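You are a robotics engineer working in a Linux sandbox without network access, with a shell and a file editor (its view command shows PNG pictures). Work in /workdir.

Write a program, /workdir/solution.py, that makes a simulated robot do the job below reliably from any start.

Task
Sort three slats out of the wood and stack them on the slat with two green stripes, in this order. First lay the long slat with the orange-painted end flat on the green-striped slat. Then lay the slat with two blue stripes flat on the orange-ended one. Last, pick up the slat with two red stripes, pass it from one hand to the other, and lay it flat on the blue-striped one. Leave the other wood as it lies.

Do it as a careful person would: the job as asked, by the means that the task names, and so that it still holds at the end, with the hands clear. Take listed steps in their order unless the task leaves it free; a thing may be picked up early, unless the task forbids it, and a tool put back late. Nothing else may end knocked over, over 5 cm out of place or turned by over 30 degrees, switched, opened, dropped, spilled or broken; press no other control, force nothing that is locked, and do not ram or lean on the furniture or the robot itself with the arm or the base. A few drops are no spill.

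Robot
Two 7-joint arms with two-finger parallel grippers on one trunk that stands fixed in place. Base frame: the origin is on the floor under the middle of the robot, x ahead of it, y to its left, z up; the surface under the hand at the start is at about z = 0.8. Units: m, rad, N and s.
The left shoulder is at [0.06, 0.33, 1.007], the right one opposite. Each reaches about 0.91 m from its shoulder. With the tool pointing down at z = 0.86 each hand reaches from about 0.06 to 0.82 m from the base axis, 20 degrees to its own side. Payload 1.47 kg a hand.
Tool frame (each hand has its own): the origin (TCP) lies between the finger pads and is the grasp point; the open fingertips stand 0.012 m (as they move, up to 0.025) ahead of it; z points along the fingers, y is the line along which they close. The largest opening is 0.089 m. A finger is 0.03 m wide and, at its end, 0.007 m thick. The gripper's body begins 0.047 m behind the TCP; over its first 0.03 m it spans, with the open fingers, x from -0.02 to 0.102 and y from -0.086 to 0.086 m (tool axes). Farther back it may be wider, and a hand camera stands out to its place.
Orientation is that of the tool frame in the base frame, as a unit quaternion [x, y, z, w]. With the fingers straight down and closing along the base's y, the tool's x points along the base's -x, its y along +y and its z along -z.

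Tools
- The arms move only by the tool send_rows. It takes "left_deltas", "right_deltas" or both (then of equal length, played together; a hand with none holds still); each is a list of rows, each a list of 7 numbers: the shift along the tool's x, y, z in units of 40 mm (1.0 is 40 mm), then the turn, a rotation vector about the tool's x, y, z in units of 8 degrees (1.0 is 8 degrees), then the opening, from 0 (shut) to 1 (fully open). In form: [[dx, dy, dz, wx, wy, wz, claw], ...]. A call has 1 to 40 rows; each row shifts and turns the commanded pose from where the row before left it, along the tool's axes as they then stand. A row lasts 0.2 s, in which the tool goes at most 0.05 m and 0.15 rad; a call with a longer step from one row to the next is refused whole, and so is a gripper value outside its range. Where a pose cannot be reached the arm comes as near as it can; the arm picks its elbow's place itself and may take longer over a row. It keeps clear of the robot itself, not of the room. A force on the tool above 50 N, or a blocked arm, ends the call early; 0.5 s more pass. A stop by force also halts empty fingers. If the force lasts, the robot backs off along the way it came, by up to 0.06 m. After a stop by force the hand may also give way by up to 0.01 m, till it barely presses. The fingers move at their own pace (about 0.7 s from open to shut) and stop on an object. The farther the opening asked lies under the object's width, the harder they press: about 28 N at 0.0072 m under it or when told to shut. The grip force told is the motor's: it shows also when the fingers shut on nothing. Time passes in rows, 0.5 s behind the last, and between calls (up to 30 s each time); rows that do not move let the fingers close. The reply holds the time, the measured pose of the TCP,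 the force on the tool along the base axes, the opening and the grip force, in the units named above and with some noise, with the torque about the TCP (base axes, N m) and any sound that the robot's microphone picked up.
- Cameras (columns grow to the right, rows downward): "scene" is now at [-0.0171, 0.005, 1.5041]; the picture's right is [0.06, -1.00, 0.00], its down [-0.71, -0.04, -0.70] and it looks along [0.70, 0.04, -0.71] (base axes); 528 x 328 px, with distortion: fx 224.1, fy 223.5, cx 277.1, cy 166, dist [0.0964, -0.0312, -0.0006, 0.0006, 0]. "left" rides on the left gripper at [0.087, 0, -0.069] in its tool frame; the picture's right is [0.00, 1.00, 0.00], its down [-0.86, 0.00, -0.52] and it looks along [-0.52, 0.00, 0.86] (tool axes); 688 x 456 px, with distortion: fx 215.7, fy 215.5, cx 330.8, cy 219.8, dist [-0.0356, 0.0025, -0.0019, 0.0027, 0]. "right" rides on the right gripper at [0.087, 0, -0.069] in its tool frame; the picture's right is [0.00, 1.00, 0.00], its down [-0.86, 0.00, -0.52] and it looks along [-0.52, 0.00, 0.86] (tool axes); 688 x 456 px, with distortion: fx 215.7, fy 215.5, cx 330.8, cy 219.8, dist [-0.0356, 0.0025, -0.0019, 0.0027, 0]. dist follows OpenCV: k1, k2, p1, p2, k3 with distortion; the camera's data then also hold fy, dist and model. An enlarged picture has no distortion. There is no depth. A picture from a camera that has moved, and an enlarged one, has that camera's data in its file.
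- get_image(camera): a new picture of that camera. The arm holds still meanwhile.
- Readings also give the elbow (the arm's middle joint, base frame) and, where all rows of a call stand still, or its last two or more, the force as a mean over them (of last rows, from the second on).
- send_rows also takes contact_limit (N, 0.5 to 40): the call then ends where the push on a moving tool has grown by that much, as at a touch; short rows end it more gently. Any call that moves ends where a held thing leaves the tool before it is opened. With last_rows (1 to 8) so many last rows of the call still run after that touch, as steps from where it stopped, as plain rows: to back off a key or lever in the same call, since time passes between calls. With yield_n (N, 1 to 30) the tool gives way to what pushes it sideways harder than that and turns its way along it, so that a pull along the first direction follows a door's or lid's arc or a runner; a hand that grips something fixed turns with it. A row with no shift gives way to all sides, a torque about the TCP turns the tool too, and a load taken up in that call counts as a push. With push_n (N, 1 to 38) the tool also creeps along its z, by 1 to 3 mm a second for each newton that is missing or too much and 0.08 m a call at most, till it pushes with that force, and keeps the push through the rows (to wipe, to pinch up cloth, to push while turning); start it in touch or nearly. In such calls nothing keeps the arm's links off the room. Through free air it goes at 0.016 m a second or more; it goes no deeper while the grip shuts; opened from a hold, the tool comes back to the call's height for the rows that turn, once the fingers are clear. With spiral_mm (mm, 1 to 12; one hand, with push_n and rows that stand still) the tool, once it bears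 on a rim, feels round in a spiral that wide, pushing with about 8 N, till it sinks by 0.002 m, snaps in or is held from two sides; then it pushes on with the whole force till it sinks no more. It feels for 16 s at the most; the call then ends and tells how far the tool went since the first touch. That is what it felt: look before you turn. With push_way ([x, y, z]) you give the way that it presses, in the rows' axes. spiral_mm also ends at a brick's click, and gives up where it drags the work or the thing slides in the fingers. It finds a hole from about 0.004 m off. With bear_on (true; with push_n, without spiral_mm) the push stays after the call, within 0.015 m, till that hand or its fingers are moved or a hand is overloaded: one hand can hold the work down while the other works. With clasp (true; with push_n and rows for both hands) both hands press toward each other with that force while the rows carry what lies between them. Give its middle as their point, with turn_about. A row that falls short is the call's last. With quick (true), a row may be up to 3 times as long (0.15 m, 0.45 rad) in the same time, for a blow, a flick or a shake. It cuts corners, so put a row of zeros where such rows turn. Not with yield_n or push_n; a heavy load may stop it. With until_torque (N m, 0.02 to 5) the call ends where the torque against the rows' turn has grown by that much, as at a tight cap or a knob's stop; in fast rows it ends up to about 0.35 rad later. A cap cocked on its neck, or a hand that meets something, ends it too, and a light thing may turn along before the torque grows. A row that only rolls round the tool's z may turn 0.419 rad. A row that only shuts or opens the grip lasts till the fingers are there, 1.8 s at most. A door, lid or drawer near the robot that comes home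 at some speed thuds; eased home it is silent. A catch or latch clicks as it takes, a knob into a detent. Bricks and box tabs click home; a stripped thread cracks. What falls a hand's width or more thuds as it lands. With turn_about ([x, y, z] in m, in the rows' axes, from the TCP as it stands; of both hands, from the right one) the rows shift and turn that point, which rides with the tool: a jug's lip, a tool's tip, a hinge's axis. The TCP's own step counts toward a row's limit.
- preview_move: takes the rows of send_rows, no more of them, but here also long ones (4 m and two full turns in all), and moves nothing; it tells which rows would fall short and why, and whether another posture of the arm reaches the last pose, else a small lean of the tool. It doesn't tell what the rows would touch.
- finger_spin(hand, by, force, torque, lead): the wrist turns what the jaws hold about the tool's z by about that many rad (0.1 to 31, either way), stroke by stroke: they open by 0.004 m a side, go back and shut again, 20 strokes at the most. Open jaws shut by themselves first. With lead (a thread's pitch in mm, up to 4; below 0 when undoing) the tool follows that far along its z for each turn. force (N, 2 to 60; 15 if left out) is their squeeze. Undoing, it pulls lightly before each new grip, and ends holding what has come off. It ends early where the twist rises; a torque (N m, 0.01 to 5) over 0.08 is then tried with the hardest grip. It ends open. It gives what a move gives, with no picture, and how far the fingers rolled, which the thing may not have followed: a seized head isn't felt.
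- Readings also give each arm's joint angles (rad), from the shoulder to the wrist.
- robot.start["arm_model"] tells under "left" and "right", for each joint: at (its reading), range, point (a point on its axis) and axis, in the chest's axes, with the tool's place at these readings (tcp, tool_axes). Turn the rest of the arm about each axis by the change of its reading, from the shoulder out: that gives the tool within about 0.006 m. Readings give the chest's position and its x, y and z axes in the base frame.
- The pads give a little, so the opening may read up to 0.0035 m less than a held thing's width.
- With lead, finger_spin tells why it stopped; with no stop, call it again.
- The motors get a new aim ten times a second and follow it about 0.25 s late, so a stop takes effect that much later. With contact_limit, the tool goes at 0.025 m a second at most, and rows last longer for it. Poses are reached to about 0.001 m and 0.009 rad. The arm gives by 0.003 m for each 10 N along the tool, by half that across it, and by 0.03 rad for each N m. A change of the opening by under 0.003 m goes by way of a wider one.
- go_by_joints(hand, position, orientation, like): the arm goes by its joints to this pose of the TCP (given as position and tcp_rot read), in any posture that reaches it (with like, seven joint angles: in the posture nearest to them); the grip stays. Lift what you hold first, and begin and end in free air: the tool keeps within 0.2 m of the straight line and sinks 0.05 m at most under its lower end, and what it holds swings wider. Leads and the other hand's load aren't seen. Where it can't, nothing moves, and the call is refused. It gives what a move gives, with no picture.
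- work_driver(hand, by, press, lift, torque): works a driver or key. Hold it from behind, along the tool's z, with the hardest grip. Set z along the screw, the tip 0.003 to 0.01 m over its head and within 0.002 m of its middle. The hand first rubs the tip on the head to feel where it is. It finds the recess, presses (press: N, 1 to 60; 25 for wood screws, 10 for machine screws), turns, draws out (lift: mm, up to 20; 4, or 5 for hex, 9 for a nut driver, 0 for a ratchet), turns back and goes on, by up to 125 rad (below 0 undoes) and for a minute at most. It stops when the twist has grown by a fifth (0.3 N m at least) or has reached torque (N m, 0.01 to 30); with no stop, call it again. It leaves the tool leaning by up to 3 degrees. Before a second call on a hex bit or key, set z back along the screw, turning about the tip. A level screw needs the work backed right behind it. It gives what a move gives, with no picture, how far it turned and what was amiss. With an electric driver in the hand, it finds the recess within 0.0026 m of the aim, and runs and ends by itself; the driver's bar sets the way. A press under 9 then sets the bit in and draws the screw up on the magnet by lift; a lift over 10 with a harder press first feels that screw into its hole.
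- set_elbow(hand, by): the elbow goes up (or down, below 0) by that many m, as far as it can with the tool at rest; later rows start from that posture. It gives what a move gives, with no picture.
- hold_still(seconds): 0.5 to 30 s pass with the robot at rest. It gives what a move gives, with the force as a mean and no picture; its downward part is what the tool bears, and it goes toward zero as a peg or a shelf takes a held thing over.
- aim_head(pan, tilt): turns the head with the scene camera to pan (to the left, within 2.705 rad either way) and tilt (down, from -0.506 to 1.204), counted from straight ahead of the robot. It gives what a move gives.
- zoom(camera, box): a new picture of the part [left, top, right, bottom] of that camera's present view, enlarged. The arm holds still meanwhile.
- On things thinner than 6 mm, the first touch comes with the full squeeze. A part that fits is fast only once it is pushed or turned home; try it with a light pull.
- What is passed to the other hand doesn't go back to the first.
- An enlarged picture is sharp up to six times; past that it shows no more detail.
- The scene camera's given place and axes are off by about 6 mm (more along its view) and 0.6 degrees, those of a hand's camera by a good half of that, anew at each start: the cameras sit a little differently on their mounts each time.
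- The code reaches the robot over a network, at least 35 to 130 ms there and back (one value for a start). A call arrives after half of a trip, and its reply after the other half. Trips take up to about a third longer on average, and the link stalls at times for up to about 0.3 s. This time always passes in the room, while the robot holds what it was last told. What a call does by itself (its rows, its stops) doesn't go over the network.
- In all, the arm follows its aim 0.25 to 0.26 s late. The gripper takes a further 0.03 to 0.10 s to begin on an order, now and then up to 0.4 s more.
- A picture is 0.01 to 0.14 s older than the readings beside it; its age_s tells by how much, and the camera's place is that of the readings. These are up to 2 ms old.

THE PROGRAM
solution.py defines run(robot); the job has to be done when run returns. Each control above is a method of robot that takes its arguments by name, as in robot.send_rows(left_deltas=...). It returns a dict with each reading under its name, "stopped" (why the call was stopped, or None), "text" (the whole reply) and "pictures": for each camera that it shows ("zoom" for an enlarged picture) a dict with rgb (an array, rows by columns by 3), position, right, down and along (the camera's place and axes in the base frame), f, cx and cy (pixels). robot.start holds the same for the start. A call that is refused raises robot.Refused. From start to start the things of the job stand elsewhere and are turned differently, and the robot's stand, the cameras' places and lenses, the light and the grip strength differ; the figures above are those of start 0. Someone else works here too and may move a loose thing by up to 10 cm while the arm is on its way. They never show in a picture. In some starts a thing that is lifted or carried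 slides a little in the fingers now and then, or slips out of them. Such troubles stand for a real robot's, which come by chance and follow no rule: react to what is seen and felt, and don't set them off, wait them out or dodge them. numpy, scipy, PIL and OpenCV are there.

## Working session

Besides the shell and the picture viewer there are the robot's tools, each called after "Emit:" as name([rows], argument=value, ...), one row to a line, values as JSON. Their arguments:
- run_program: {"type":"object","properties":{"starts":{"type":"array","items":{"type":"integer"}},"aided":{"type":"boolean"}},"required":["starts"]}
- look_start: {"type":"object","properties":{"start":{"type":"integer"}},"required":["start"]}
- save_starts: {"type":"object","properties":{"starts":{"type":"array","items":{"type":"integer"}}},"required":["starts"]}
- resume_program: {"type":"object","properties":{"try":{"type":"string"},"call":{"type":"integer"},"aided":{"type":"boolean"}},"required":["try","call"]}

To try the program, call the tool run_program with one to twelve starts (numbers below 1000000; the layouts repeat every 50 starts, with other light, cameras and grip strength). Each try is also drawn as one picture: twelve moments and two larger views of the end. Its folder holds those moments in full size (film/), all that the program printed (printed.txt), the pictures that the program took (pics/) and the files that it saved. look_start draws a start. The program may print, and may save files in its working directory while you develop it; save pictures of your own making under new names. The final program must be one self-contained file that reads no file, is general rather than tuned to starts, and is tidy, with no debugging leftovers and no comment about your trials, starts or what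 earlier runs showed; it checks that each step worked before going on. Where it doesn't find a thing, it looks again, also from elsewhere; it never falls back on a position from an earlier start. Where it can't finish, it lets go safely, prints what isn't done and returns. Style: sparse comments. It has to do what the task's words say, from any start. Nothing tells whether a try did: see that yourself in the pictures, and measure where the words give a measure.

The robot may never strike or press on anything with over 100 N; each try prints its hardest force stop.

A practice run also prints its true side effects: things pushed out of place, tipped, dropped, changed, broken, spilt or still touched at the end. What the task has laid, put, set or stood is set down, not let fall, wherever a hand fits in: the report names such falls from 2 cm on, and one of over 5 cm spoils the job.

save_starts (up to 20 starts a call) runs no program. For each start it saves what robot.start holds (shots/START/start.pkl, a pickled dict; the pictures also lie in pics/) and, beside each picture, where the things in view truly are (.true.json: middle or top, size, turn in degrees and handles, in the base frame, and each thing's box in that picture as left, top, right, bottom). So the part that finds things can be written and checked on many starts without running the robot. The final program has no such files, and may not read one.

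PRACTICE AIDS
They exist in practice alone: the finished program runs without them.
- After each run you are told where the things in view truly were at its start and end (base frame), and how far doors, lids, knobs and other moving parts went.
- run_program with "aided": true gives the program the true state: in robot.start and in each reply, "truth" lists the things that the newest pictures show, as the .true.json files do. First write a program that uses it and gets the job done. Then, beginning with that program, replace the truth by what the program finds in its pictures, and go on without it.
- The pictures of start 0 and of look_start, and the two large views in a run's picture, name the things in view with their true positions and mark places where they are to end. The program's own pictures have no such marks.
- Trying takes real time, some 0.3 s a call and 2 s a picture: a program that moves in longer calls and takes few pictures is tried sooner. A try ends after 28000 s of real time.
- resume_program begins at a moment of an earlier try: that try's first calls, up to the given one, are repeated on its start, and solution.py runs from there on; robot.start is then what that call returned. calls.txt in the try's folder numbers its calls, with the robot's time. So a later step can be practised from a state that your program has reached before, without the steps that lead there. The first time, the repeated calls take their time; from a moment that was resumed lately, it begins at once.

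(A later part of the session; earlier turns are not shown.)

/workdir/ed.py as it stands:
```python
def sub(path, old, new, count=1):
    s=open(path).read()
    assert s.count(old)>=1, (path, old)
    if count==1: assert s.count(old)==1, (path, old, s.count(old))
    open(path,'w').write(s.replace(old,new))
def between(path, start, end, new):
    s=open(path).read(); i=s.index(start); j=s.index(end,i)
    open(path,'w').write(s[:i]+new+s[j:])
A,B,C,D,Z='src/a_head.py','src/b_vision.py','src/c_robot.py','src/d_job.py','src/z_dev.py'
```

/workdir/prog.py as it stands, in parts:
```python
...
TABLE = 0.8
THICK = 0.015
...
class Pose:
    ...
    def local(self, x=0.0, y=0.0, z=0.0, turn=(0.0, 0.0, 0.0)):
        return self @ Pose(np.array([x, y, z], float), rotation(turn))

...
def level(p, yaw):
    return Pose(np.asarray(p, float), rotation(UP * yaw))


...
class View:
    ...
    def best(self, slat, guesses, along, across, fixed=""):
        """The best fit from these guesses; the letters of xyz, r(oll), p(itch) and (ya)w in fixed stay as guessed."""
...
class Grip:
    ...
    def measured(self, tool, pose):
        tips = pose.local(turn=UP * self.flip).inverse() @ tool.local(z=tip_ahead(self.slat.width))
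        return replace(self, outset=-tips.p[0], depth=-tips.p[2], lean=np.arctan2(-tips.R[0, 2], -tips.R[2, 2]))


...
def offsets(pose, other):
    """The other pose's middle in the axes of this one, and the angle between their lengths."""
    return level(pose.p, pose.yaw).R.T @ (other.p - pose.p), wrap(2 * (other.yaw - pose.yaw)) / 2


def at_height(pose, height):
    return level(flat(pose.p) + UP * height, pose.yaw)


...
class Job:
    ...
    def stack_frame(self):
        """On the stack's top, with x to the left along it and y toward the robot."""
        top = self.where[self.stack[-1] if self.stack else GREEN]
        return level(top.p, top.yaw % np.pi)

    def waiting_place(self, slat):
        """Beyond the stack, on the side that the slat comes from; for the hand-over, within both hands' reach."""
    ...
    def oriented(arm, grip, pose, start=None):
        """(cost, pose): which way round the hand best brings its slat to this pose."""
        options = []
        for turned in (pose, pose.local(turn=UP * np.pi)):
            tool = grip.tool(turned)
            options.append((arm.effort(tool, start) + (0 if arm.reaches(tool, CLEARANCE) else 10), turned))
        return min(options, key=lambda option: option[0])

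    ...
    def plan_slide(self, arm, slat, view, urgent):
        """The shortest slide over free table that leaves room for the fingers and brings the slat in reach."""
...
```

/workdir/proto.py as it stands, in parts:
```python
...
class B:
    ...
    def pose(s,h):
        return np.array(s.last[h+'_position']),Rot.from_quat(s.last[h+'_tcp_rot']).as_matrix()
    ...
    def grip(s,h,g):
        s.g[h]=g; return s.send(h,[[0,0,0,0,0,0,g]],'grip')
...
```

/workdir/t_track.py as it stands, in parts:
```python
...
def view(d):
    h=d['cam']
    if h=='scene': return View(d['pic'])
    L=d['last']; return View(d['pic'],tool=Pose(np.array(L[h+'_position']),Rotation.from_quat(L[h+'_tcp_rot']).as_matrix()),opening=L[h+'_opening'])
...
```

```bash
cd /workdir && cat src/c_robot.py src/z_dev.py build.sh s2.sh
```

```text
# ---------------------------------------------------------------- robot

class Setback(Exception):
    """A step did not work; the job goes on after a fresh look."""


class Failure(Exception):
    """The job cannot be finished."""


def tool_axes(yaw, lean=(0.0, 0.0, 0.0)):
    return rotation(lean) @ rotation(UP * yaw) @ TOOL_DOWN


def yaw_and_lean(R):
    axis = np.cross(-UP, R[:, 2])
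    lean = unit(axis) * np.arctan2(np.linalg.norm(axis), -R[2, 2])
    return Pose(np.zeros(3), rotation(-lean) @ R @ TOOL_DOWN).yaw, lean


@dataclass(frozen=True)
class Grip:
    """How a hand sits on a slat."""
    slat: Slat
    flip: float    # 0 or pi: which way round
    outset: float  # of the fingertips from the slat's middle, toward the hand's camera
    lean: float    # about the closing line; above 0 it raises the camera
    depth: float   # of the fingertips under the top face

    def tool(self, pose):
        tips = pose.local(turn=UP * self.flip) @ Pose(np.array([-self.outset, 0, -self.depth]), TOOL_DOWN)
        return tips.local(turn=(0, self.lean, 0)).local(z=-tip_ahead(self.slat.width))

    def slat_pose(self, tool):
        return tool @ self.tool(level(np.zeros(3), 0)).inverse()

    def measured(self, tool, pose):
        tips = pose.local(turn=UP * self.flip).inverse() @ tool.local(z=tip_ahead(self.slat.width))
        return replace(self, outset=-tips.p[0], depth=-tips.p[2], lean=np.arctan2(-tips.R[0, 2], -tips.R[2, 2]))


class Rig:
    """The robot, its latest readings and its head camera."""

    def __init__(self, robot):
        self.robot = robot
        self.readings = dict(robot.start)
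        self.left, self.right = Arm(self, "left"), Arm(self, "right")
        self.arms = (self.left, self.right)
        self.pan, self.overview, self.scene_fix = None, None, SAME

    def call(self, control, **arguments):
        try:
            reply = getattr(self.robot, control)(**arguments)
        except self.robot.Refused as refusal:
            raise Setback(f"{control} was refused: {refusal}") from None
        self.readings.update(reply)
        return reply

    def aim(self, pan):
        if pan != self.pan:
            self.call("aim_head", pan=pan, tilt=0.85)
            self.overview = self.call("get_image", camera="scene")["pictures"]["scene"]
            self.pan = pan

    def scene(self, spot, radius=0.42):
        """An enlarged view of the table round this spot."""
        camera = self.overview
        x, y, depth = np.array([camera["right"], camera["down"], camera["along"]]) @ (spot - camera["position"])
        size = np.array(camera["rgb"].shape[1::-1], float)
        half = size / 2 * min(1.0, 2 * radius * camera["f"] / depth / size[0])
        middle = np.clip(np.array([camera["cx"], camera["cy"]]) + camera["f"] * np.array([x, y]) / depth, half, size - half)
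        box = [int(value) for value in np.r_[middle - half, middle + half]]
        picture = self.call("zoom", camera="scene", box=box)["pictures"]["zoom"]
        return View(picture, self.scene_fix, [part for arm in self.arms for part in arm.links()])


class Arm:
    REACH = 0.642   # from the shoulder to the wrist's middle
    CRUISE = 0.97   # least height of an empty hand on its way

    def __init__(self, rig, side):
        start = rig.readings
        self.rig, self.side, self.sign = rig, side, 1 if side == "left" else -1
        self.shoulder = np.add(start["chest position"], start["arm_model"][side]["point"][0])
        self.camera = self.tool.R.T @ (start["pictures"][side]["position"] - self.tool.p)
        self.camera_fix = SAME
        self.claw, self.grip, self.parked = 1.0, None, False

    def read(self, name):
        return self.rig.readings[f"{self.side}_{name}"]

    @property
    def tool(self):
        return Pose(np.array(self.read("position"), float), Rotation.from_quat(self.read("tcp_rot")).as_matrix())

    @property
    def load(self):
        return self.grip.slat_pose(self.tool)

    def pinches(self, slat):
        return -0.005 < self.read("opening") - slat.width < 0.004

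    def links(self):
        tool = self.tool
        ball = np.array([unit(np.array(v, float)) for v in product((-1, 0, 1), repeat=3)])
        wrist, elbow = tool.local(z=-0.23).p, np.array(self.read("elbow"))
        bars = [(tool.local(y=-0.045).p, tool.local(y=0.045).p, 0.024),
                (tool.local(z=-0.05).p, wrist, 0.05), (wrist, elbow, 0.08), (elbow, self.shoulder, 0.08)]
        return [np.vstack([a + ball * radius, b + ball * radius]) for a, b, radius in bars]

    def look(self):
        picture = self.rig.call("get_image", camera=self.side)["pictures"][self.side]
        tool, half, tip = self.tool, self.read("opening") / 2, tip_ahead(self.read("opening"))
        parts = [[(x, y, z) for x, z in ((0.033, -0.047), (-0.1, -0.047), (0.033, -0.075)) for y in (-0.1, 0.1)]]
        for side, rings in product((-1, 1), ([(0.0, 0.010, tip), (0.0, 0.018, tip - 0.045)],
                                             [(0.0, 0.024, tip - 0.035), (-0.02, 0.034, -0.05)])):
            parts.append([(x, side * (half + y), z) for x in (-0.017, 0.017) for *ys, z in rings for y in ys])
        return View(picture, tool @ self.camera_fix @ tool.inverse(), [tool.p + np.array(part) @ tool.R.T for part in parts])

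    def stretch(self, pose):
        flange = pose.local(z=-0.247).p - self.shoulder
        along = flange @ pose.R[:, 2]
        return np.hypot(along, np.linalg.norm(flange - along * pose.R[:, 2]) - 0.076)

    def reaches(self, pose, rise=0.0):
        return self.stretch(pose.shifted(UP * rise)) < self.REACH

    def pulled_in(self, pose):
        for _ in range(100):
            if self.reaches(pose):
                break
            pose = pose.shifted(0.004 * unit(flat(self.shoulder - pose.p)))
        return pose

    def _easy_yaw(self, p):
        """The yaw at which the wrist's last joint is in the middle of its range."""
        return np.arctan2(p[1] - self.shoulder[1], p[0] - self.shoulder[0]) - np.pi

    def _unwound_yaw(self, pose=None):
        if pose is None:
            pose, roll = self.tool, self.sign * self.read("joint angles")[6]
        else:
            roll = 0.0
        middle = self._easy_yaw(pose.p) + roll
        return middle + wrap(yaw_and_lean(pose.R)[0] - middle)

    def effort(self, pose, start=None):
        """A cost for turning the hand to this pose, high near the end of the wrist's range."""
        yaw = self._unwound_yaw(pose)
        return 0.1 * abs(yaw - self._unwound_yaw(start)) + 1.5 * max(0.0, abs(yaw - self._easy_yaw(pose.p)) - 2.65)

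    def rows(self, poses, step):
        rows, last, yaw0 = [], self.tool, self._unwound_yaw()
        for pose in poses:
            yaw1, lean0, lean1 = self._unwound_yaw(pose), yaw_and_lean(last.R)[1], yaw_and_lean(pose.R)[1]
            short_way = yaw0 + wrap(yaw1 - yaw0)
            if abs(short_way - self._easy_yaw(pose.p)) < np.pi + 0.3 and abs(short_way - yaw0) < 1.0:
                yaw1 = short_way
            turn = np.hypot(yaw1 - yaw0, np.linalg.norm(lean1 - lean0))
            count = int(max(np.linalg.norm(pose.p - last.p) / step, turn / (0.1 if self.grip else 0.135))) + 1
            shift, R = (pose.p - last.p) / count, last.R
            for share in np.arange(1, count + 1) / count:
                after = tool_axes(yaw0 + (yaw1 - yaw0) * share, lean0 + (lean1 - lean0) * share)
                twist = Rotation.from_matrix(R.T @ after).as_rotvec()
                rows.append(np.r_[R.T @ shift / 0.04, twist / np.radians(8), self.claw].tolist())
                R = after
            last, yaw0 = pose, yaw1
        return rows

    def send(self, rows, **options):
        """Plays rows; gives True where a wanted touch ended them."""
        self.parked = False
        stopped = None
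        while rows and not stopped:
            stopped = self.rig.call("send_rows", **{f"{self.side}_deltas": rows[:40]}, **options)["stopped"]
            rows = rows[40:]
            for arm in self.rig.arms:
                arm.check_load(stopped)
        if stopped and "contact_limit" not in options:
            raise Setback(f"the {self.side} arm was stopped: {stopped}")
        return bool(stopped)

    def check_load(self, stopped):
        if self.grip is None:
            return
        if stopped and "left the tool" in stopped:
            self.rig.call("hold_still", seconds=0.8)
        if self.read("opening") < self.grip.slat.width - 0.008:
            fallen, slat, self.grip = self.load, self.grip.slat, None
            raise Dropped(slat, fallen, self)

    def move(self, *poses, step=0.04, **options):
        return self.send(self.rows(poses, step), **options)

    def feel(self, pose, limit=3.0, step=0.002):
        return self.move(pose, step=step, contact_limit=limit)

    def settle(self, pose):
        """Goes gently to the pose and corrects what is left over; gives True where a touch came first."""
        for _ in range(3):
            if self.feel(pose, limit=6.0, step=0.005):
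                return True
            if np.linalg.norm(self.tool.p - pose.p) < 0.003:
                break
        if np.linalg.norm(self.tool.p - pose.p) > 0.007:
            raise Setback(f"the {self.side} hand did not get to its place")
        return False

    def travel(self, pose):
        def raised(low, height):
            return self.pulled_in(low.shifted(UP * max(0.0, height - low.p[2])))

        way = [raised(self.tool, self.CRUISE)] if self.tool.p[2] < self.CRUISE - 0.01 else []
        self.move(*way, raised(pose, self.CRUISE), self.pulled_in(pose))
        if self.swivel() > 0.35:
            self.rig.call("set_elbow", hand=self.side, by=0.15)

    def swivel(self):
        """How far the elbow has drifted sideways round the line from shoulder to wrist."""
        line = unit(self.tool.local(z=-0.247).p - self.shoulder)
        out = np.array(self.read("elbow")) - self.shoulder
        return np.arccos(np.clip(unit(np.cross(line, out)) @ unit(np.cross(line, UP)), -1, 1))

    def set_claw(self, claw):
        self.claw = claw
        self.send([[0, 0, 0, 0, 0, 0, claw]])

    def release(self):
        self.grip = None
        self.set_claw(1.0)

    def park(self):
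        if not self.parked:
            self.claw = 1.0
            spot = self.shoulder + [0.24, 0.27 * self.sign, 0.07]
            self.travel(Pose(spot, tool_axes(self._easy_yaw(spot) + 0.8 * self.sign)))
            if np.abs(self.read("joint angles")[:3]).max() > 1.8:
                with suppress(Setback):
                    self.rig.call("go_by_joints", hand=self.side, position=self.read("position"),
                                  orientation=self.read("tcp_rot"), like=self.rig.robot.start[f"{self.side}_joint angles"])
            self.parked = True

    def viewpoint(self, slat, pose, angle=0.26):
        """A pose from which the hand camera sees the whole slat across its picture."""
        sight = np.array([-np.sin(angle), 0, np.cos(angle)]) * (0.14 + 0.34 * slat.length)
        outward = unit(flat(pose.p - self.shoulder))
        options = []
        for side, lean in product((-1, 1), np.arange(0, 0.8, 0.1)):
            R = tool_axes(pose.yaw + side * np.pi / 2, np.cross(outward, UP) * lean)
            view = Pose(pose.p - R @ (sight + self.camera), R)
            beyond = max(0.0, self.stretch(view) - self.REACH + 0.01)
            options.append((lean + self.effort(view) + 40 * beyond + 20 * max(0.0, 0.95 - view.p[2]), view))
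        view = cheapest(options)
        return view.shifted(UP * max(0.0, 0.95 - view.p[2]))


class Dropped(Setback):
    def __init__(self, slat, pose, arm):
        super().__init__(f"the {slat.name} slipped out of the {arm.side} hand")
        self.slat, self.pose = slat, pose


def cheapest(options):
    return min(options, key=lambda option: option[0])[1]




# ---- development logging
import pickle as _pk, time as _time
_log=open('log.txt','w')
def _L(*a): _log.write(' '.join(str(x) for x in a)+'\n'); _log.flush()
_print=print
def print(*a): _L('>>',*a); _print(*a)
def _ps(P): return '%s yaw %.1f pitch %.1f roll %.1f'%(np.round(P.p,4),np.degrees(P.yaw),np.degrees(np.arcsin(P.R[2,0])),np.degrees(np.arcsin(P.R[2,1])))
_T={}; _n=[0]
_call=Rig.call
def _c(self,control,**k):
    _n[0]+=1
    r=_call(self,control,**k)
    h='left' if 'left_deltas' in k else 'right'
    if control=='send_rows':
        st=(r['stopped'] or '').replace('the force on the tool changed by as much as was asked','touch')[:70]
        _L('  #%d'%_n[0],h,r['time_s'],len(k[h+'_deltas']),r[h+'_position'],'F',r[h+'_ft_force'],'op',r[h+'_opening'],'q',np.round(r[h+'_joint angles'],1).tolist(),st,[ (a,r[a]) for a in r if 'sound' in a or 'heard' in a] or '')
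    elif control=='set_elbow':
        a=getattr(self,k['hand']); _L('  #%d'%_n[0],control,r['time_s'],r[a.side+'_position'],'q',np.round(r[a.side+'_joint angles'],1).tolist(),'swivel %.2f'%a.swivel(),r['stopped'] or '')
    else: _L('  #%d'%_n[0],control,k.get('camera',''))
    for t in r.get('truth') or []:
        for s in ORDER:
            if t['name'].replace('marked','striped')==s.name:
                key=(t['centre'],t['yaw'],t['tilt'])
                o=_T.get(s)
                if o is None or np.abs(np.subtract(o[0],key[0])).max()>.0005 or abs(o[1]-key[1])>1 or abs(o[2]-key[2])>1: _L('      T',s.name[:6],*key,t['foot_top_z']); _T[s]=key
    return r
Rig.call=_c
def _wrap(cls,name,show):
    f=getattr(cls,name); static=isinstance(cls.__dict__[name],staticmethod)
    def g(*a,**k):
        r=f(*a,**k); _L(name,show(a,r)); return r
    setattr(cls,name,staticmethod(g) if static else g)
def _gs(g): return None if g is None else 'flip %.0f outset %.4f lean %.3f depth %.4f'%(g.flip,g.outset,g.lean,g.depth)
_wrap(View,"best",lambda a,f:'%s n%d %s sides %.2f ends %d mark %.2f sc %.2f'%(a[1].name[:6],len(a[2]),_ps(f.pose),f.sides,f.ends,f.mark,f.score))
def _err(arm):
    s=arm.grip.slat
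    if s not in _T: return ''
    c,y,t=_T[s]; return 'dz %.1f tilt %.1f/%s'%((arm.load.local(z=-THICK/2).p[2]-c[2])*1000,np.degrees(arm.load.tilt),t)
_wrap(Job,'gauge',lambda a,r:(True,_gs(a[0].grip),_err(a[0])))
_wrap(Job,'choose_grip',lambda a,r:_gs(r))
_wrap(Job,'plan_slide',lambda a,r:np.round(r,3))
_wrap(Job,'grasp',lambda a,r:(r,_gs(a[1].grip)))
_wrap(Job,'confirm',lambda a,r:r)
_wrap(Job,'check_base',lambda a,r:_ps(a[0].where[a[1]]))
_wrap(Job,'verify',lambda a,r:_ps(a[0].where[a[1]]))
_wrap(Job,'align_camera',lambda a,r:(a[0].camera_fix.p.round(4),Rotation.from_matrix(a[0].camera_fix.R).as_rotvec().round(4)))
_wrap(Job,'align_scene',lambda a,r:a[0].rig.scene_fix.p.round(4))
_wrap(Job,'set_down',lambda a,r:_ps(r))
cat src/a_head.py src/b_vision.py src/c_robot.py src/d_job.py > prog.py
if [ "$1" = dev ]; then cat prog.py src/z_dev.py $2 > solution.py; else cp prog.py solution.py; fi
python3 -c "import prog"
python3 summ.py $1 | sed -e 's/Trying again: //g; s/#[0-9]* stopped in row [0-9]* ([a-z]* hand): the held thing left the tool[^,]*,//g; s/-striped slat//g; s/-ended slat//g; s/confirm False/cF/g; s/ slipped out of the \([lr]\)[a-z]* hand./ FELL \1/g; s/grasp (.blocked., /blk/g; s/TEST DROP/TD/g' | cut -c1-${2:-900}
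```

```bash
cd /workdir && sed -n 1,420p src/d_job.py
```

```text
# ---------------------------------------------------------------- job

ORDER = (GREEN, ORANGE, BLUE, RED)
BELOW = dict(zip(ORDER[1:], ORDER))
SEARCH_SPOTS = np.array([[x, y, TABLE + THICK] for x, y in
                         ((0.42, -0.1), (0.65, 0.4), (0.7, -0.38), (0.75, 0.0), (0.38, 0.4), (0.38, -0.55))])
GRIP_DEPTH = 0.0135   # on a lying slat
TAKING_DEPTH = 0.022  # on a slat that the other hand holds
HAND_GAP = 0.14       # between the hands' axes at the boxes on their backs
LIFT = 0.04
CLEARANCE = 0.025     # over the stack


def offsets(pose, other):
    """The other pose's middle in the axes of this one, and the angle between their lengths."""
    return level(pose.p, pose.yaw).R.T @ (other.p - pose.p), wrap(2 * (other.yaw - pose.yaw)) / 2


def at_height(pose, height):
    return level(flat(pose.p) + UP * height, pose.yaw)


def steadied(pose):
    """A tilt as small as the error of measurement counts as none."""
    return level(pose.p, pose.yaw) if pose.tilt < 0.045 else pose


class Job:
    def __init__(self, robot):
        self.rig = Rig(robot)
        self.where = {}               # each slat's last known pose
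        self.origin = {}              # where each was first lifted from
        self.placed = {GREEN: None}   # where each was let go on the stack
        self.stack = []               # those that were then seen to lie well
        self.absent = {slat: [] for slat in ORDER}  # where each was looked for in vain
        self.doubted = set()
        self.nudge = dict.fromkeys(ORDER, 0.0)
        self.giver, self.taker = self.rig.right, self.rig.left
        self.passed = False
        self.regrips = 0

    def do(self):
        unsure = list(ORDER)
        for _ in range(24):
            slat = ORDER[len(self.stack)]
            try:
                self.put_down_loads()
                if unsure:
                    self.survey(unsure)
                if slat not in self.placed:
                    self.lay(slat)
                self.verify(slat)
                if len(self.stack) == len(ORDER):
                    return
            except Setback as setback:
                print(f"Trying again: {setback}.")
                if isinstance(setback, Dropped):
                    self.where[setback.slat] = at_height(setback.pose, max(setback.pose.p[2] - LIFT, TABLE + THICK))
                unsure += [other for other in ORDER[len(self.stack):ORDER.index(slat) + 1] if other not in unsure]
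        raise Failure("too many setbacks")

    def finish(self):
        for step in (self.put_down_loads, self.rig.left.park, self.rig.right.park):
            for _ in range(2):
                try:
                    step()
                    break
                except Setback as setback:
                    print(f"While clearing the hands: {setback}.")

    # ------------------------------------------------------------ looking

    def survey(self, unsure):
        """Finds these slats, and strikes each from the list once there is a place to look at closely."""
        for arm in reversed(self.rig.arms):
            arm.park()
        doubtful = {}
        for view, aimed_at in self.survey_views(unsure):
            for slat in list(unsure):
                fits = view.find(slat)
                if slat is aimed_at is ORANGE and not any(fit.shows(slat) for fit in fits):
                    fits.append(view.tilted(slat, view.track(slat, self.where[slat], 0.15, 0.15, turn=0.7, rise=0.03)))
                sure = next((fit.pose for fit in fits if fit.shows(slat)), None)
                for fit in fits:
                    tried = any(np.linalg.norm(fit.pose.p - p) < 0.03 for p in self.absent[slat])
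                    if not tried and (fit.sides >= 0.6 if slat is ORANGE else fit.marked):
                        doubtful.setdefault(slat, fit.pose)
                if sure or (slat is aimed_at and slat in doubtful):
                    self.where[slat] = sure or doubtful[slat]
                    unsure.remove(slat)
            if not unsure:
                break
        self.rig.aim(0.0)
        for slat in list(unsure):
            if slat not in doubtful:
                raise Failure(f"the {slat.name} is nowhere to be seen")
            self.where[slat] = doubtful[slat]
            unsure.remove(slat)

    def survey_views(self, unsure):
        """Views where the slats were last, then of the whole table, then with the head turned, then by hand."""
        rig = self.rig
        rig.aim(0.0)
        for slat in [slat for slat in unsure if slat in self.where]:
            yield rig.scene(self.where[slat].p), slat
        for spot in SEARCH_SPOTS:
            yield rig.scene(spot), None
        for pan in (0.7, -0.7):
            rig.aim(pan)
            for radius in (0.45, 0.8):
                yield rig.scene(np.array([radius * np.cos(pan * 1.3), radius * np.sin(pan * 1.3), TABLE])), None
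        for spot, yaw in product(SEARCH_SPOTS, (0.0, np.pi / 2)):
            arm = rig.left if spot[1] >= 0 else rig.right
            self.clear_for(arm)
            arm.travel(arm.viewpoint(ORANGE, level(spot + UP * 0.05, yaw)))
            yield arm.look(), None

    def inspect(self, arm, slat):
        """Measures the slat with the hand camera, following it if it is not where it was."""
        self.clear_for(arm)
        angles = [0.26, -0.1, 0.5]
        for _ in range(4):
            guess = steadied(self.where[slat])
            arm.travel(arm.viewpoint(slat, guess, angles[0]))
            view = arm.look()
            fit = self.identify(view, slat, guess)
            if fit is None:
                angles.pop(0)
                if not angles:
                    break
                continue
            self.where[slat] = steadied(fit.pose)
            shift, turn = offsets(guess, fit.pose)
            if np.linalg.norm(shift[:2]) < 0.045 and abs(turn) < 0.15:
                return view
        self.absent[slat].append(self.where[slat].p)
        raise Setback(f"the {slat.name} is not where it was seen")

    @staticmethod
    def identify(view, slat, guess):
        fit = view.tilted(slat, view.track(slat, guess, 0.05, 0.05, turn=0.08, rise=0.035))
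        if fit.shows(slat, expected=True):
            return fit

        def wider():
            yield from view.find(slat)[:2]
            yield view.track(slat, level(guess.p, guess.yaw), 0.07, 0.07, turn=0.12, rise=0.04, pitch=0.2)
            yield view.track(slat, level(guess.p, guess.yaw), 0.05, 0.05, turn=0.04, rise=0.03, roll=0.9)

        return next((fit for fit in (view.tilted(slat, fit) for fit in wider()) if fit.shows(slat)), None)

    def confirm(self, arm, slat, keep_height=False):
        """A last look along the fingers; corrects small errors, and tells whether the slat is still there."""
        pose = self.where[slat]
        fit = arm.look().track(slat, pose, 0.0, 0.012, turn=0.03, rise=0.007, fixed="xp")
        shift, turn = offsets(pose, fit.pose)
        if fit.sides < 0.55 or abs(shift[1]) > 0.012 or abs(shift[2]) > 0.016 or abs(turn) > 0.05:
            return False
        rise = 0.0 if keep_height else (fit.pose.p - pose.p) @ pose.R[:, 2]
        self.where[slat] = pose.local(y=shift[1], z=rise, turn=UP * turn)
        return True

    def verify(self, slat):
        """Looks at a slat of the stack from close by; one that does not lie well is to be laid again."""
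        self.inspect(self.arm_for(slat), slat)
        seen, let_go = self.where[slat], self.placed[slat]
        if let_go is not None:
            shift, turn = offsets(let_go, seen)
            if abs(shift[1]) < 0.008 and abs(turn) < 0.03 and seen.tilt < 0.045:
                self.where[slat] = at_height(let_go, seen.p[2]).local(x=shift[0])
        if not self.rests_on_base(slat):
            print(f"The {slat.name} does not lie well; laying it again.")
            del self.placed[slat]
            if seen.tilt >= 0.045:
                downhill = -seen.R[:, 0] * np.sign(seen.R[2, 0]) @ self.where[BELOW[slat]].R[:, 0]
                self.nudge[slat] = np.clip(self.nudge[slat] + 0.035 * np.sign(downhill), -0.07, 0.07)
            return
        if slat is not GREEN:
            print(f"The {slat.name} lies on the {BELOW[slat].name}.")
        layers = round((seen.p[2] - TABLE) / THICK) if slat is GREEN else (self.goal(slat).p[2] - TABLE) / THICK
        self.where[slat] = at_height(self.where[slat], TABLE + max(layers, 1) * THICK)
        self.stack.append(slat)
        if slat is not RED:
            self.align_scene(slat)

    def rests_on_base(self, slat, slack=1.0):
        if slat is GREEN:
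            return True
        pose = self.where[slat]
        shift, turn = offsets(self.goal(slat), pose)
        near = (np.abs(shift) < [0.025 * slack, 0.011 * slack, 0.009]).all()
        return near and abs(turn) < 0.08 * slack and pose.tilt < 0.06

    def align_scene(self, slat):
        """Takes out the head camera's error at the stack, by a slat whose place is known."""
        pose = self.where[slat]
        fit = self.rig.scene(pose.p).track(slat, pose, 0.04, 0.04, turn=0.03, rise=0.02, fixed="rp")
        if fit.shows(slat, expected=True):
            self.rig.scene_fix = self.rig.scene_fix.shifted(pose.p - fit.pose.p)

    def check_base(self, base):
        """Looks with the head camera whether the top of the stack is still there; else it is to be verified anew."""
        pose = self.where[base]
        view = self.rig.scene(pose.p)
        fit = view.track(base, pose, 0.012, 0.012, turn=0.03, fixed="zrp")
        found = fit.sides >= 0.6 and fit.ends >= 1 and (fit.marked or base is ORANGE)
        if not found:
            fit = view.track(base, pose, 0.12, 0.12, turn=0.6, fixed="zrp")
            found = fit.shows(base)
        shift, turn = offsets(pose, fit.pose)
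        if found and (np.linalg.norm(shift) > 0.008 or abs(turn) > 0.035):
            self.where[base] = level(fit.pose.p, fit.pose.yaw)
        if not (self.rests_on_base(base, slack=1.4) and (found or base in self.doubted)):
            self.doubted.add(base)
            self.stack.remove(base)
            raise Setback(f"the {base.name} may have left its place")

    @staticmethod
    def align_camera(arm):
        """Takes out the hand camera's error by the slat that it has just gripped, whose place is known."""
        tool, load = arm.tool, arm.load
        if load.tilt < 0.03:
            fit = arm.look().track(arm.grip.slat, load, 0.0, 0.008, turn=0.02, rise=0.008, fixed="rp")
            seen = fit.pose.local(x=(load.p - fit.pose.p) @ fit.pose.R[:, 0])
            if fit.sides >= 0.7 and np.linalg.norm(load.p - seen.p) < 0.011 and abs(offsets(load, seen)[1]) < 0.025:
                arm.camera_fix = tool.inverse() @ load @ seen.inverse() @ tool @ arm.camera_fix

    @staticmethod
    def gauge(arm):
        """Updates how deep and at what angle the slat sits in the fingers."""
        grip, view = arm.grip, arm.look()
        arm.check_load(None)
        guesses = [replace(grip, depth=depth, lean=grip.lean + tip).slat_pose(arm.tool)
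                   for depth, tip in product(np.arange(grip.depth + 0.002, 0.0, -0.002), span(0.24, 0.04))]
        fit = view.best(grip.slat, guesses, 0.012, 0.0, fixed="yrw")
        if fit.sides >= 0.6:
            arm.grip = replace(grip.measured(arm.tool, fit.pose), outset=grip.outset)

    # ------------------------------------------------------------ planning

    def arm_for(self, slat):
        if slat is RED:
            return self.taker if self.passed else self.giver
        pose = self.where[slat]
        busy = [arm for arm in self.rig.arms if not arm.parked and slat in self.placed]
        return min(busy or self.rig.arms, key=lambda arm: np.linalg.norm(pose.p - arm.shoulder))

    def clear_for(self, arm):
        for other in self.rig.arms:
            if other is not arm:
                other.park()

    def to_be_passed(self, slat):
        return slat is RED and not self.passed

    def goal(self, slat):
        base = self.where[BELOW[slat]]
        return level(base.p + UP * THICK, base.yaw).local(x=self.nudge[slat])

    def stack_frame(self):
        """On the stack's top, with x to the left along it and y toward the robot."""
        top = self.where[self.stack[-1] if self.stack else GREEN]
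        return level(top.p, top.yaw % np.pi)

    def waiting_place(self, slat):
        """Beyond the stack, on the side that the slat comes from; for the hand-over, within both hands' reach."""
        frame, origin = self.stack_frame(), self.origin.get(slat, self.where[slat])
        along = np.clip(offsets(frame, origin)[0][0], -0.12, 0.12)
        place = at_height(frame.local(x=along, y=-max(0.12, 0.45 - frame.p[0])), origin.p[2] + LIFT)
        if slat is RED:
            taking = self.taking_grip(Grip(slat, 0.0, 0.0, 0.0, GRIP_DEPTH))
            for _ in range(30):
                if not self.taker.reaches(taking.tool(place), 0.09):
                    place = place.local(x=0.01)
        return place

    @staticmethod
    def oriented(arm, grip, pose, start=None):
        """(cost, pose): which way round the hand best brings its slat to this pose."""
        options = []
        for turned in (pose, pose.local(turn=UP * np.pi)):
            tool = grip.tool(turned)
            options.append((arm.effort(tool, start) + (0 if arm.reaches(tool, CLEARANCE) else 10), turned))
        return min(options, key=lambda option: option[0])

    def passing_place(self, grip):
        """The waiting place, with the giver's camera pointing away from the taker."""
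        place = self.waiting_place(grip.slat)
        return place.local(turn=UP * np.pi) if grip.tool(place).R[1, 0] * self.giver.sign < 0 else place

    def choose_grip(self, arm, slat, aside):
        options = []
        for flip, extra, lean in product((0.0, np.pi), span(0.04, 0.01), span(0.2, 0.1)):
            depth = GRIP_DEPTH - 0.015 * abs(np.sin(lean)) - 0.007 * abs(self.where[slat].R[2, 1])
            grip = Grip(slat, flip, extra + aside, lean, depth)
            tool = grip.tool(self.where[slat])
            if arm.reaches(tool, LIFT):
                cost = 15 * abs(extra) + 3 * abs(lean) + arm.effort(tool)
                if self.to_be_passed(slat):
                    cost += arm.effort(grip.tool(self.passing_place(grip)), tool)
                else:
                    cost += self.oriented(arm, grip, self.goal(slat), tool)[0]
                options.append((cost, grip))
        return cheapest(options) if options else None

    @staticmethod
    def taking_grip(given):
        """Back to back with the giver and leaning away from it, so that it comes near the slat's middle."""
        lean = -0.2
        closing = given.lean + lean
        gap = HAND_GAP + max(0.15 * closing, 0.25 * closing)
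        return Grip(given.slat, np.pi - given.flip, gap - given.outset, lean, TAKING_DEPTH)

    def plan_slide(self, arm, slat, view, urgent):
        """The shortest slide over free table that leaves room for the fingers and brings the slat in reach."""
        pose = level(self.where[slat].p, self.where[slat].yaw)
        cell, nu, nv = 0.002, int(slat.length / 0.004) + 90, 130
        rims, unseen = view.clutter(slat, pose, cell, nu, nv)

        def area(image, length, width):
            return box_mean(image, length / cell, width / cell) * length * width * 1e4

        swept = (area(rims, slat.length + 0.004, slat.width + 0.004) + 0.003 * area(unseen, slat.length, slat.width)
                 + 0.03 * area(rims, slat.length + 0.04, slat.width + 0.02))
        for member in self.stack:
            corners = (member.corners(self.where[member]) - pose.p) @ pose.R[:, :2] / cell + [nu, nv]
            cv2.fillConvexPoly(rims, corners.round().astype(np.int32), 1.0)
        crowded = (area(rims, 0.07, OPEN + 0.035) + 0.2 * area(rims, 0.07, OPEN + 0.06)) * (8 if urgent else 2)
        grip = Grip(slat, 0.0, 0.0, 0.0, GRIP_DEPTH)
        nearest = min(pose.p[0], self.where[GREEN].p[0])
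        options = []
        for heading in np.radians(np.arange(0, 360, 10)):
            way, rubbed = np.array([np.cos(heading), np.sin(heading), 0.0]), 0.0
            for distance in np.arange(0, 0.141, 0.01):
                spot = nv + round(way[1] * distance / cell), nu + round(way[0] * distance / cell)
                shift = pose.R @ way * distance
                rubbed += swept[spot] if distance else 0.0
                if pose.p[0] + shift[0] >= nearest:
                    beyond = max(0.0, arm.stretch(grip.tool(pose.shifted(shift + UP * LIFT))) - arm.REACH)
                    cost = rubbed + crowded[spot] + 300 * beyond + 15 * distance
                    options.append((cost + (1.0 if distance else 0.0), shift))
        return cheapest(options)

    # ------------------------------------------------------------ handling

    def lay(self, slat):
        arm = self.arm_for(slat)
        self.pick(arm, slat)
        if self.to_be_passed(slat):
            self.carry(arm, self.passing_place(arm.grip))
        else:
            turned = self.oriented(arm, arm.grip, self.goal(slat))[1]
            self.carry(arm, Pose(self.waiting_place(slat).p, turned.R))
        self.check_base(BELOW[slat])
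        if self.to_be_passed(slat):
            self.hand_over(slat)
            arm = self.taker
        self.gauge(arm)
        cost, goal = self.oriented(arm, arm.grip, self.goal(slat))
        if cost >= 10:
            raise Setback(f"the stack is out of the {arm.side} hand's reach with this grip")
        self.carry(arm, goal.shifted(UP * CLEARANCE))
        self.gauge(arm)
        self.placed[slat] = self.set_down(arm, goal)

    def pick(self, arm, slat):
        blocked, slides, outcome = 0, 0, None
        for _ in range(9):
            view = self.inspect(arm, slat)
            pose = self.where[slat]
            grip = self.choose_grip(arm, slat, aside=(0.0, 0.0, -0.04, 0.04)[blocked % 4])
            on_table = pose.p[2] < TABLE + 1.6 * THICK and pose.tilt < 0.045
            urgent = outcome == "blocked" or abs(pose.R[2, 1]) > 0.4
            if slides < 4 and (on_table or urgent or grip is None):
                shift = self.plan_slide(arm, slat, view, urgent)
                if shift.any():
                    slides, outcome = slides + 1, None
                    self.slide(arm, slat, shift)
                    continue
            if grip is None:
                break
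            outcome = self.grasp(arm, grip)
            blocked += outcome == "blocked"
            if outcome == "held" and self.lift(arm):
                return
        raise Setback(f"the {slat.name} could not be picked up")

    def slide(self, arm, slat, shift):
        """Drags the slat with both open fingertips on its top face."""
        pose = self.where[slat]
        options = []
        for side, lean, along in product((-1, 1), np.arange(0.25, 0.65, 0.05), span(0.1, 0.025)):
            tips = Pose(pose.local(x=along, z=0.015 * np.sin(lean)).p, tool_axes(pose.yaw + side * np.pi / 2))
            tool = tips.local(turn=(0, lean, 0)).local(z=-tip_ahead(OPEN))
            if arm.reaches(tool, 0.04) and arm.reaches(tool.shifted(shift), 0.03):
                options.append((lean + 10 * abs(along) + arm.effort(tool), tool))
        if not options:
            raise Setback(f"the {slat.name} is out of the {arm.side} hand's reach")
        tool = cheapest(options)
        arm.travel(tool.shifted(UP * 0.06))
        margin = 0.016 + 0.025 * np.sin(pose.tilt)
        fit = arm.look().track(slat, pose, 0.015, 0.012, turn=0.03, rise=0.007)
        if fit.sides < 0.4 or not (fit.marked or fit.ends) or np.linalg.norm(fit.pose.p - pose.p) > margin:
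            return
        if arm.settle(tool.shifted(UP * margin)) or arm.feel(tool.shifted(-UP * margin)):
            press = dict(push_n=8, push_way=(arm.tool.R.T @ -UP).tolist())
            arm.send([[0, 0, 0, 0, 0, 0, arm.claw]] * 4, **press)
            arm.move(arm.tool.shifted(shift + 0.006 * unit(shift)), step=0.008, **press)
            self.where[slat] = pose.shifted(shift)
        arm.move(arm.pulled_in(arm.tool.shifted(UP * 0.05)), step=0.02)

    def grasp(self, arm, grip):
        slat = grip.slat

        def above(height):
            return grip.tool(self.where[slat].local(z=height))

        arm.travel(above(0.075))
        if not self.confirm(arm, slat):
            return "moved"
```

```bash
cd /workdir && sed -n '421,$p' src/d_job.py
```

```text
        # The shut fingertips feel for the top face, since the grip is only as deep as the slat is thick.
        touch = GRIP_DEPTH + tip_ahead(0.0) - tip_ahead(slat.width)
        arm.claw = 0.0
        touched = arm.settle(above(touch + 0.011)) or arm.feel(above(touch - 0.011))
        pose = self.where[slat]
        if touched:
            self.where[slat] = pose.local(z=(arm.tool.p - above(touch).p) @ pose.R[:, 2])
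        arm.move(above(touch + 0.01), step=0.01)
        arm.set_claw(1.0)
        if not (touched and self.confirm(arm, slat, keep_height=True)):
            return "moved"
        if not arm.settle(above(touch + 0.002)):
            arm.feel(above(0.0), limit=4.0, step=0.004)
        short = (arm.tool.p - above(0.0).p) @ pose.R[:, 2]
        if short < 0.004:
            if abs(short) > 0.0012:
                arm.feel(above(0.0), limit=4.0)
            arm.set_claw(0.0)
            if arm.pinches(slat):
                arm.grip = grip.measured(arm.tool, self.where[slat])
                self.origin.setdefault(slat, self.where[slat])
                self.align_camera(arm)
                return "held"
            arm.set_claw(1.0)
        arm.move(arm.pulled_in(above(0.05)), step=0.02)
        return "blocked"

    def lift(self, arm):
        """Lifts the slat clear; lays it back and gives False if it has slid too far in the fingers."""
        grip, lying = arm.grip, arm.load
        height = LIFT + abs(lying.R[2, :2]) @ [grip.slat.length, grip.slat.width] / 2
        arm.move(arm.pulled_in(arm.tool.shifted(UP * height)), step=0.012)
        self.gauge(arm)
        if self.regrips < 4 and (arm.grip.depth < grip.depth - 0.004 or abs(arm.grip.lean - grip.lean) > 0.1):
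            print(f"The {grip.slat.name} slid in the fingers; taking a new grip.")
            self.regrips += 1
            self.set_down(arm, lying)
            return False
        return True

    def carry(self, arm, pose):
        """Brings the held slat to this pose, as low as the stack and the wood round its old place allow."""
        load, slat, frame = arm.load, arm.grip.slat, self.stack_frame()
        height = max(pose.p[2], load.p[2], self.origin[slat].p[2] + LIFT - 0.02)
        ends = [stop.local(x=side * slat.length / 2) for stop in (load, pose) for side in (-1, 1)]
        if max(offsets(frame, end)[0][1] for end in ends) > -0.08:
            height = max(height, frame.p[2] + THICK + CLEARANCE)
        way = [at_height(load, height), at_height(pose, min(height, pose.p[2] + 0.02)), pose]
        if np.linalg.norm(pose.p - load.p) > 0.35 and load.p[2] > TABLE + 2 * THICK + LIFT:
            # Off the heap it is first drawn out lengthwise, so that its far end does not sweep over other wood.
            way.insert(1, way[0].local(x=0.12 * np.sign((arm.shoulder - load.p) @ load.R[:, 0])))
        arm.move(*[arm.pulled_in(arm.grip.tool(stop)) for stop in way], step=0.035)

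    def hand_over(self, slat):
        giver, taker = self.giver, self.taker
        for attempt in range(3):
            taker.travel(self.taking_grip(giver.grip).tool(giver.load).local(x=0.03).shifted(UP * 0.085))
            self.gauge(giver)
            grip = self.taking_grip(giver.grip)
            grip = replace(grip, outset=grip.outset + 0.012 * attempt)
            if not taker.settle(grip.tool(giver.load.local(z=0.045))):
                taker.feel(grip.tool(giver.load), limit=3.0, step=0.005)
            if np.linalg.norm(taker.tool.p - grip.tool(giver.load).p) < 0.007:
                taker.set_claw(0.0)
                if taker.pinches(slat):
                    taker.grip = grip.measured(taker.tool, giver.load)
                    self.gauge(taker)
                    if taker.grip.depth > 0.01:
                        break
                taker.release()
            taker.move(taker.pulled_in(taker.tool.local(x=0.02).shifted(UP * 0.06)), step=0.015)
            self.gauge(giver)
        else:
            taker.park()
            raise Setback("the other hand got no hold of the slat")
        giver.release()
        self.passed = True
        print(f"The {slat.name} has passed from the {giver.side} hand to the {taker.side}.")
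        giver.move(giver.tool.local(z=-0.035), giver.pulled_in(giver.tool.local(x=0.06, z=-0.08)), step=0.02)
        giver.park()

    def set_down(self, arm, pose, leeway=0.012):
        """Lowers the slat till it bears, lets go and backs off; gives the pose in which it was let go."""
        grip = arm.grip
        above, below = (grip.tool(pose.shifted(UP * height)) for height in (leeway, -leeway - 0.003))
        if not (arm.settle(above) or arm.feel(below, limit=5.0)):
            raise Setback(f"nothing bears the {grip.slat.name}")
        self.where[grip.slat] = arm.load
        arm.release()
        arm.move(arm.tool.local(z=-0.03), arm.pulled_in(arm.tool.shifted(UP * 0.07)), step=0.02)
        return self.where[grip.slat]

    def put_down_loads(self):
        """Lays a slat that is still in a hand back where it came from, or else beside the stack."""
        if all(arm.grip for arm in self.rig.arms):
            self.taker.release()
        for arm in self.rig.arms:
            if arm.grip:
                self.clear_for(arm)
                slat = arm.grip.slat
                cost, spot = self.oriented(arm, arm.grip, self.origin[slat])
                if cost >= 10:
                    spot = self.oriented(arm, arm.grip, at_height(self.waiting_place(slat), TABLE + THICK))[1]
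                self.carry(arm, spot.shifted(UP * LIFT))
                self.set_down(arm, spot, leeway=0.025)


def run(robot):
    job = Job(robot)
    try:
        job.do()
    except Failure as failure:
        print(f"Giving up: {failure}.")
    job.finish()
    for slat in ORDER[1:]:
        if slat not in job.stack:
            print(f"Not done: the {slat.name} is not on the {BELOW[slat].name}.")
```

```bash
cd /workdir && cp -r src src_v3 && cat > e1.py <<'EOF'
from ed import *
sub(D,'''        fit = view.best(grip.slat, guesses, 0.012, 0.0, fixed="yrw")
        if fit.sides >= 0.6:
            arm.grip = replace(grip.measured(arm.tool, fit.pose), outset=grip.outset)
''','''        for across, fixed in ((0.0, "yrw"), (0.008, "r")):
            fit = view.best(grip.slat, guesses, 0.012, across, fixed)
            if fit.sides >= 0.6:
                arm.grip = replace(grip.measured(arm.tool, fit.pose), outset=grip.outset)
                return
''')
sub(D,'''at_height(let_go, seen.p[2]).local(x=shift[0])''','''level(let_go.p, let_go.yaw).local(x=shift[0], z=shift[2] / 2)''')
sub(D,'''            on_table = pose.p[2] < TABLE + 1.6 * THICK and pose.tilt < 0.045
            urgent = outcome == "blocked" or abs(pose.R[2, 1]) > 0.4
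            if slides < 4 and (on_table or urgent or grip is None):
                shift = self.plan_slide(arm, slat, view, urgent)
                if shift.any():
''','''            on_stack = (np.abs(offsets(self.stack_frame(), pose)[0][:2]) < [0.25, 0.035]).all()
            on_table = pose.p[2] < TABLE + 1.6 * THICK and pose.tilt < 0.045
            urgent = outcome == "blocked" or abs(pose.R[2, 1]) > 0.4
            if slides < 4 and not on_stack and (on_table or urgent or grip is None):
                shift = self.plan_slide(arm, slat, view, urgent, least_gain=1.0 + slides)
                if shift.any():
''')
sub(D,'def plan_slide(self, arm, slat, view, urgent):','def plan_slide(self, arm, slat, view, urgent, least_gain):')
sub(D,'cost + (1.0 if distance else 0.0)','cost + (least_gain if distance else 0.0)')
sub(D,'''                cost, spot = self.oriented(arm, arm.grip, self.origin[slat])
                if cost >= 10:
                    spot = self.oriented(arm, arm.grip, at_height(self.waiting_place(slat), TABLE + THICK))[1]
''','''                beside = at_height(self.waiting_place(slat), TABLE + THICK)
                for place in [self.origin[slat]] + [beside.local(x=arm.sign * x) for x in np.arange(0, 0.3, 0.02)]:
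                    cost, spot = self.oriented(arm, arm.grip, place)
                    if cost < 10:
                        break
''')
EOF
python3 e1.py && sh build.sh dev && cat summ.py
```

```text
"""Summary of dev logs: forces, slides, incidents."""
import re,sys,glob,numpy as np
for d in sorted(sum((glob.glob('runs/'+a+'*') for a in sys.argv[1:]),[]),key=lambda d:(d[:8],int(d.split('start')[1]))):
    L=open(d+'/log.txt').read().split('\n'); out=[]; q=[]; n=0; T={}
    for l in L:
        m=re.match(r'  #(\d+) (left|right) ([\d.]+) \d+ (\[.*?\]) F (\[.*?\]) op ([\d.]+) q (\[.*?\]) (.*)',l)
        if m:
            n=int(m[1]); F=np.linalg.norm(eval(m[5])); q.append(eval(m[7]))
            if F>11: out.append('#%d F%.0f'%(n,F))
            if m[8].strip() and 'touch;' not in m[8]: out.append('#%d %s'%(n,m[8][:70]))
        if l.startswith('>>') and 'lies on' not in l and 'passed' not in l: out.append('#%d %s'%(n,l[3:]))
        if l.startswith('plan_slide'):
            v=np.linalg.norm([float(x) for x in l[12:-1].split()])
            if v: out.append('drag%.0f'%(v*1000))
        m=re.match(r"gauge \((\S+), '.*lean (\S+) depth (\S+)'",l)
        if m and (float(m[3])<.0105 or 'False' in m[1]): out.append('d%.1f%s'%(float(m[3])*1000,'?' if 'False' in m[1] else ''))
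        if l.startswith('confirm False') or l.startswith("grasp ('b"): out.append('#%d %s'%(n,l[:18]))
    q=np.abs(q).max(0)
    print(d[5:],'qmax',q[[0,2,4,6]],'elb',sum('set_elbow' in l for l in L),'|',', '.join(out))
```

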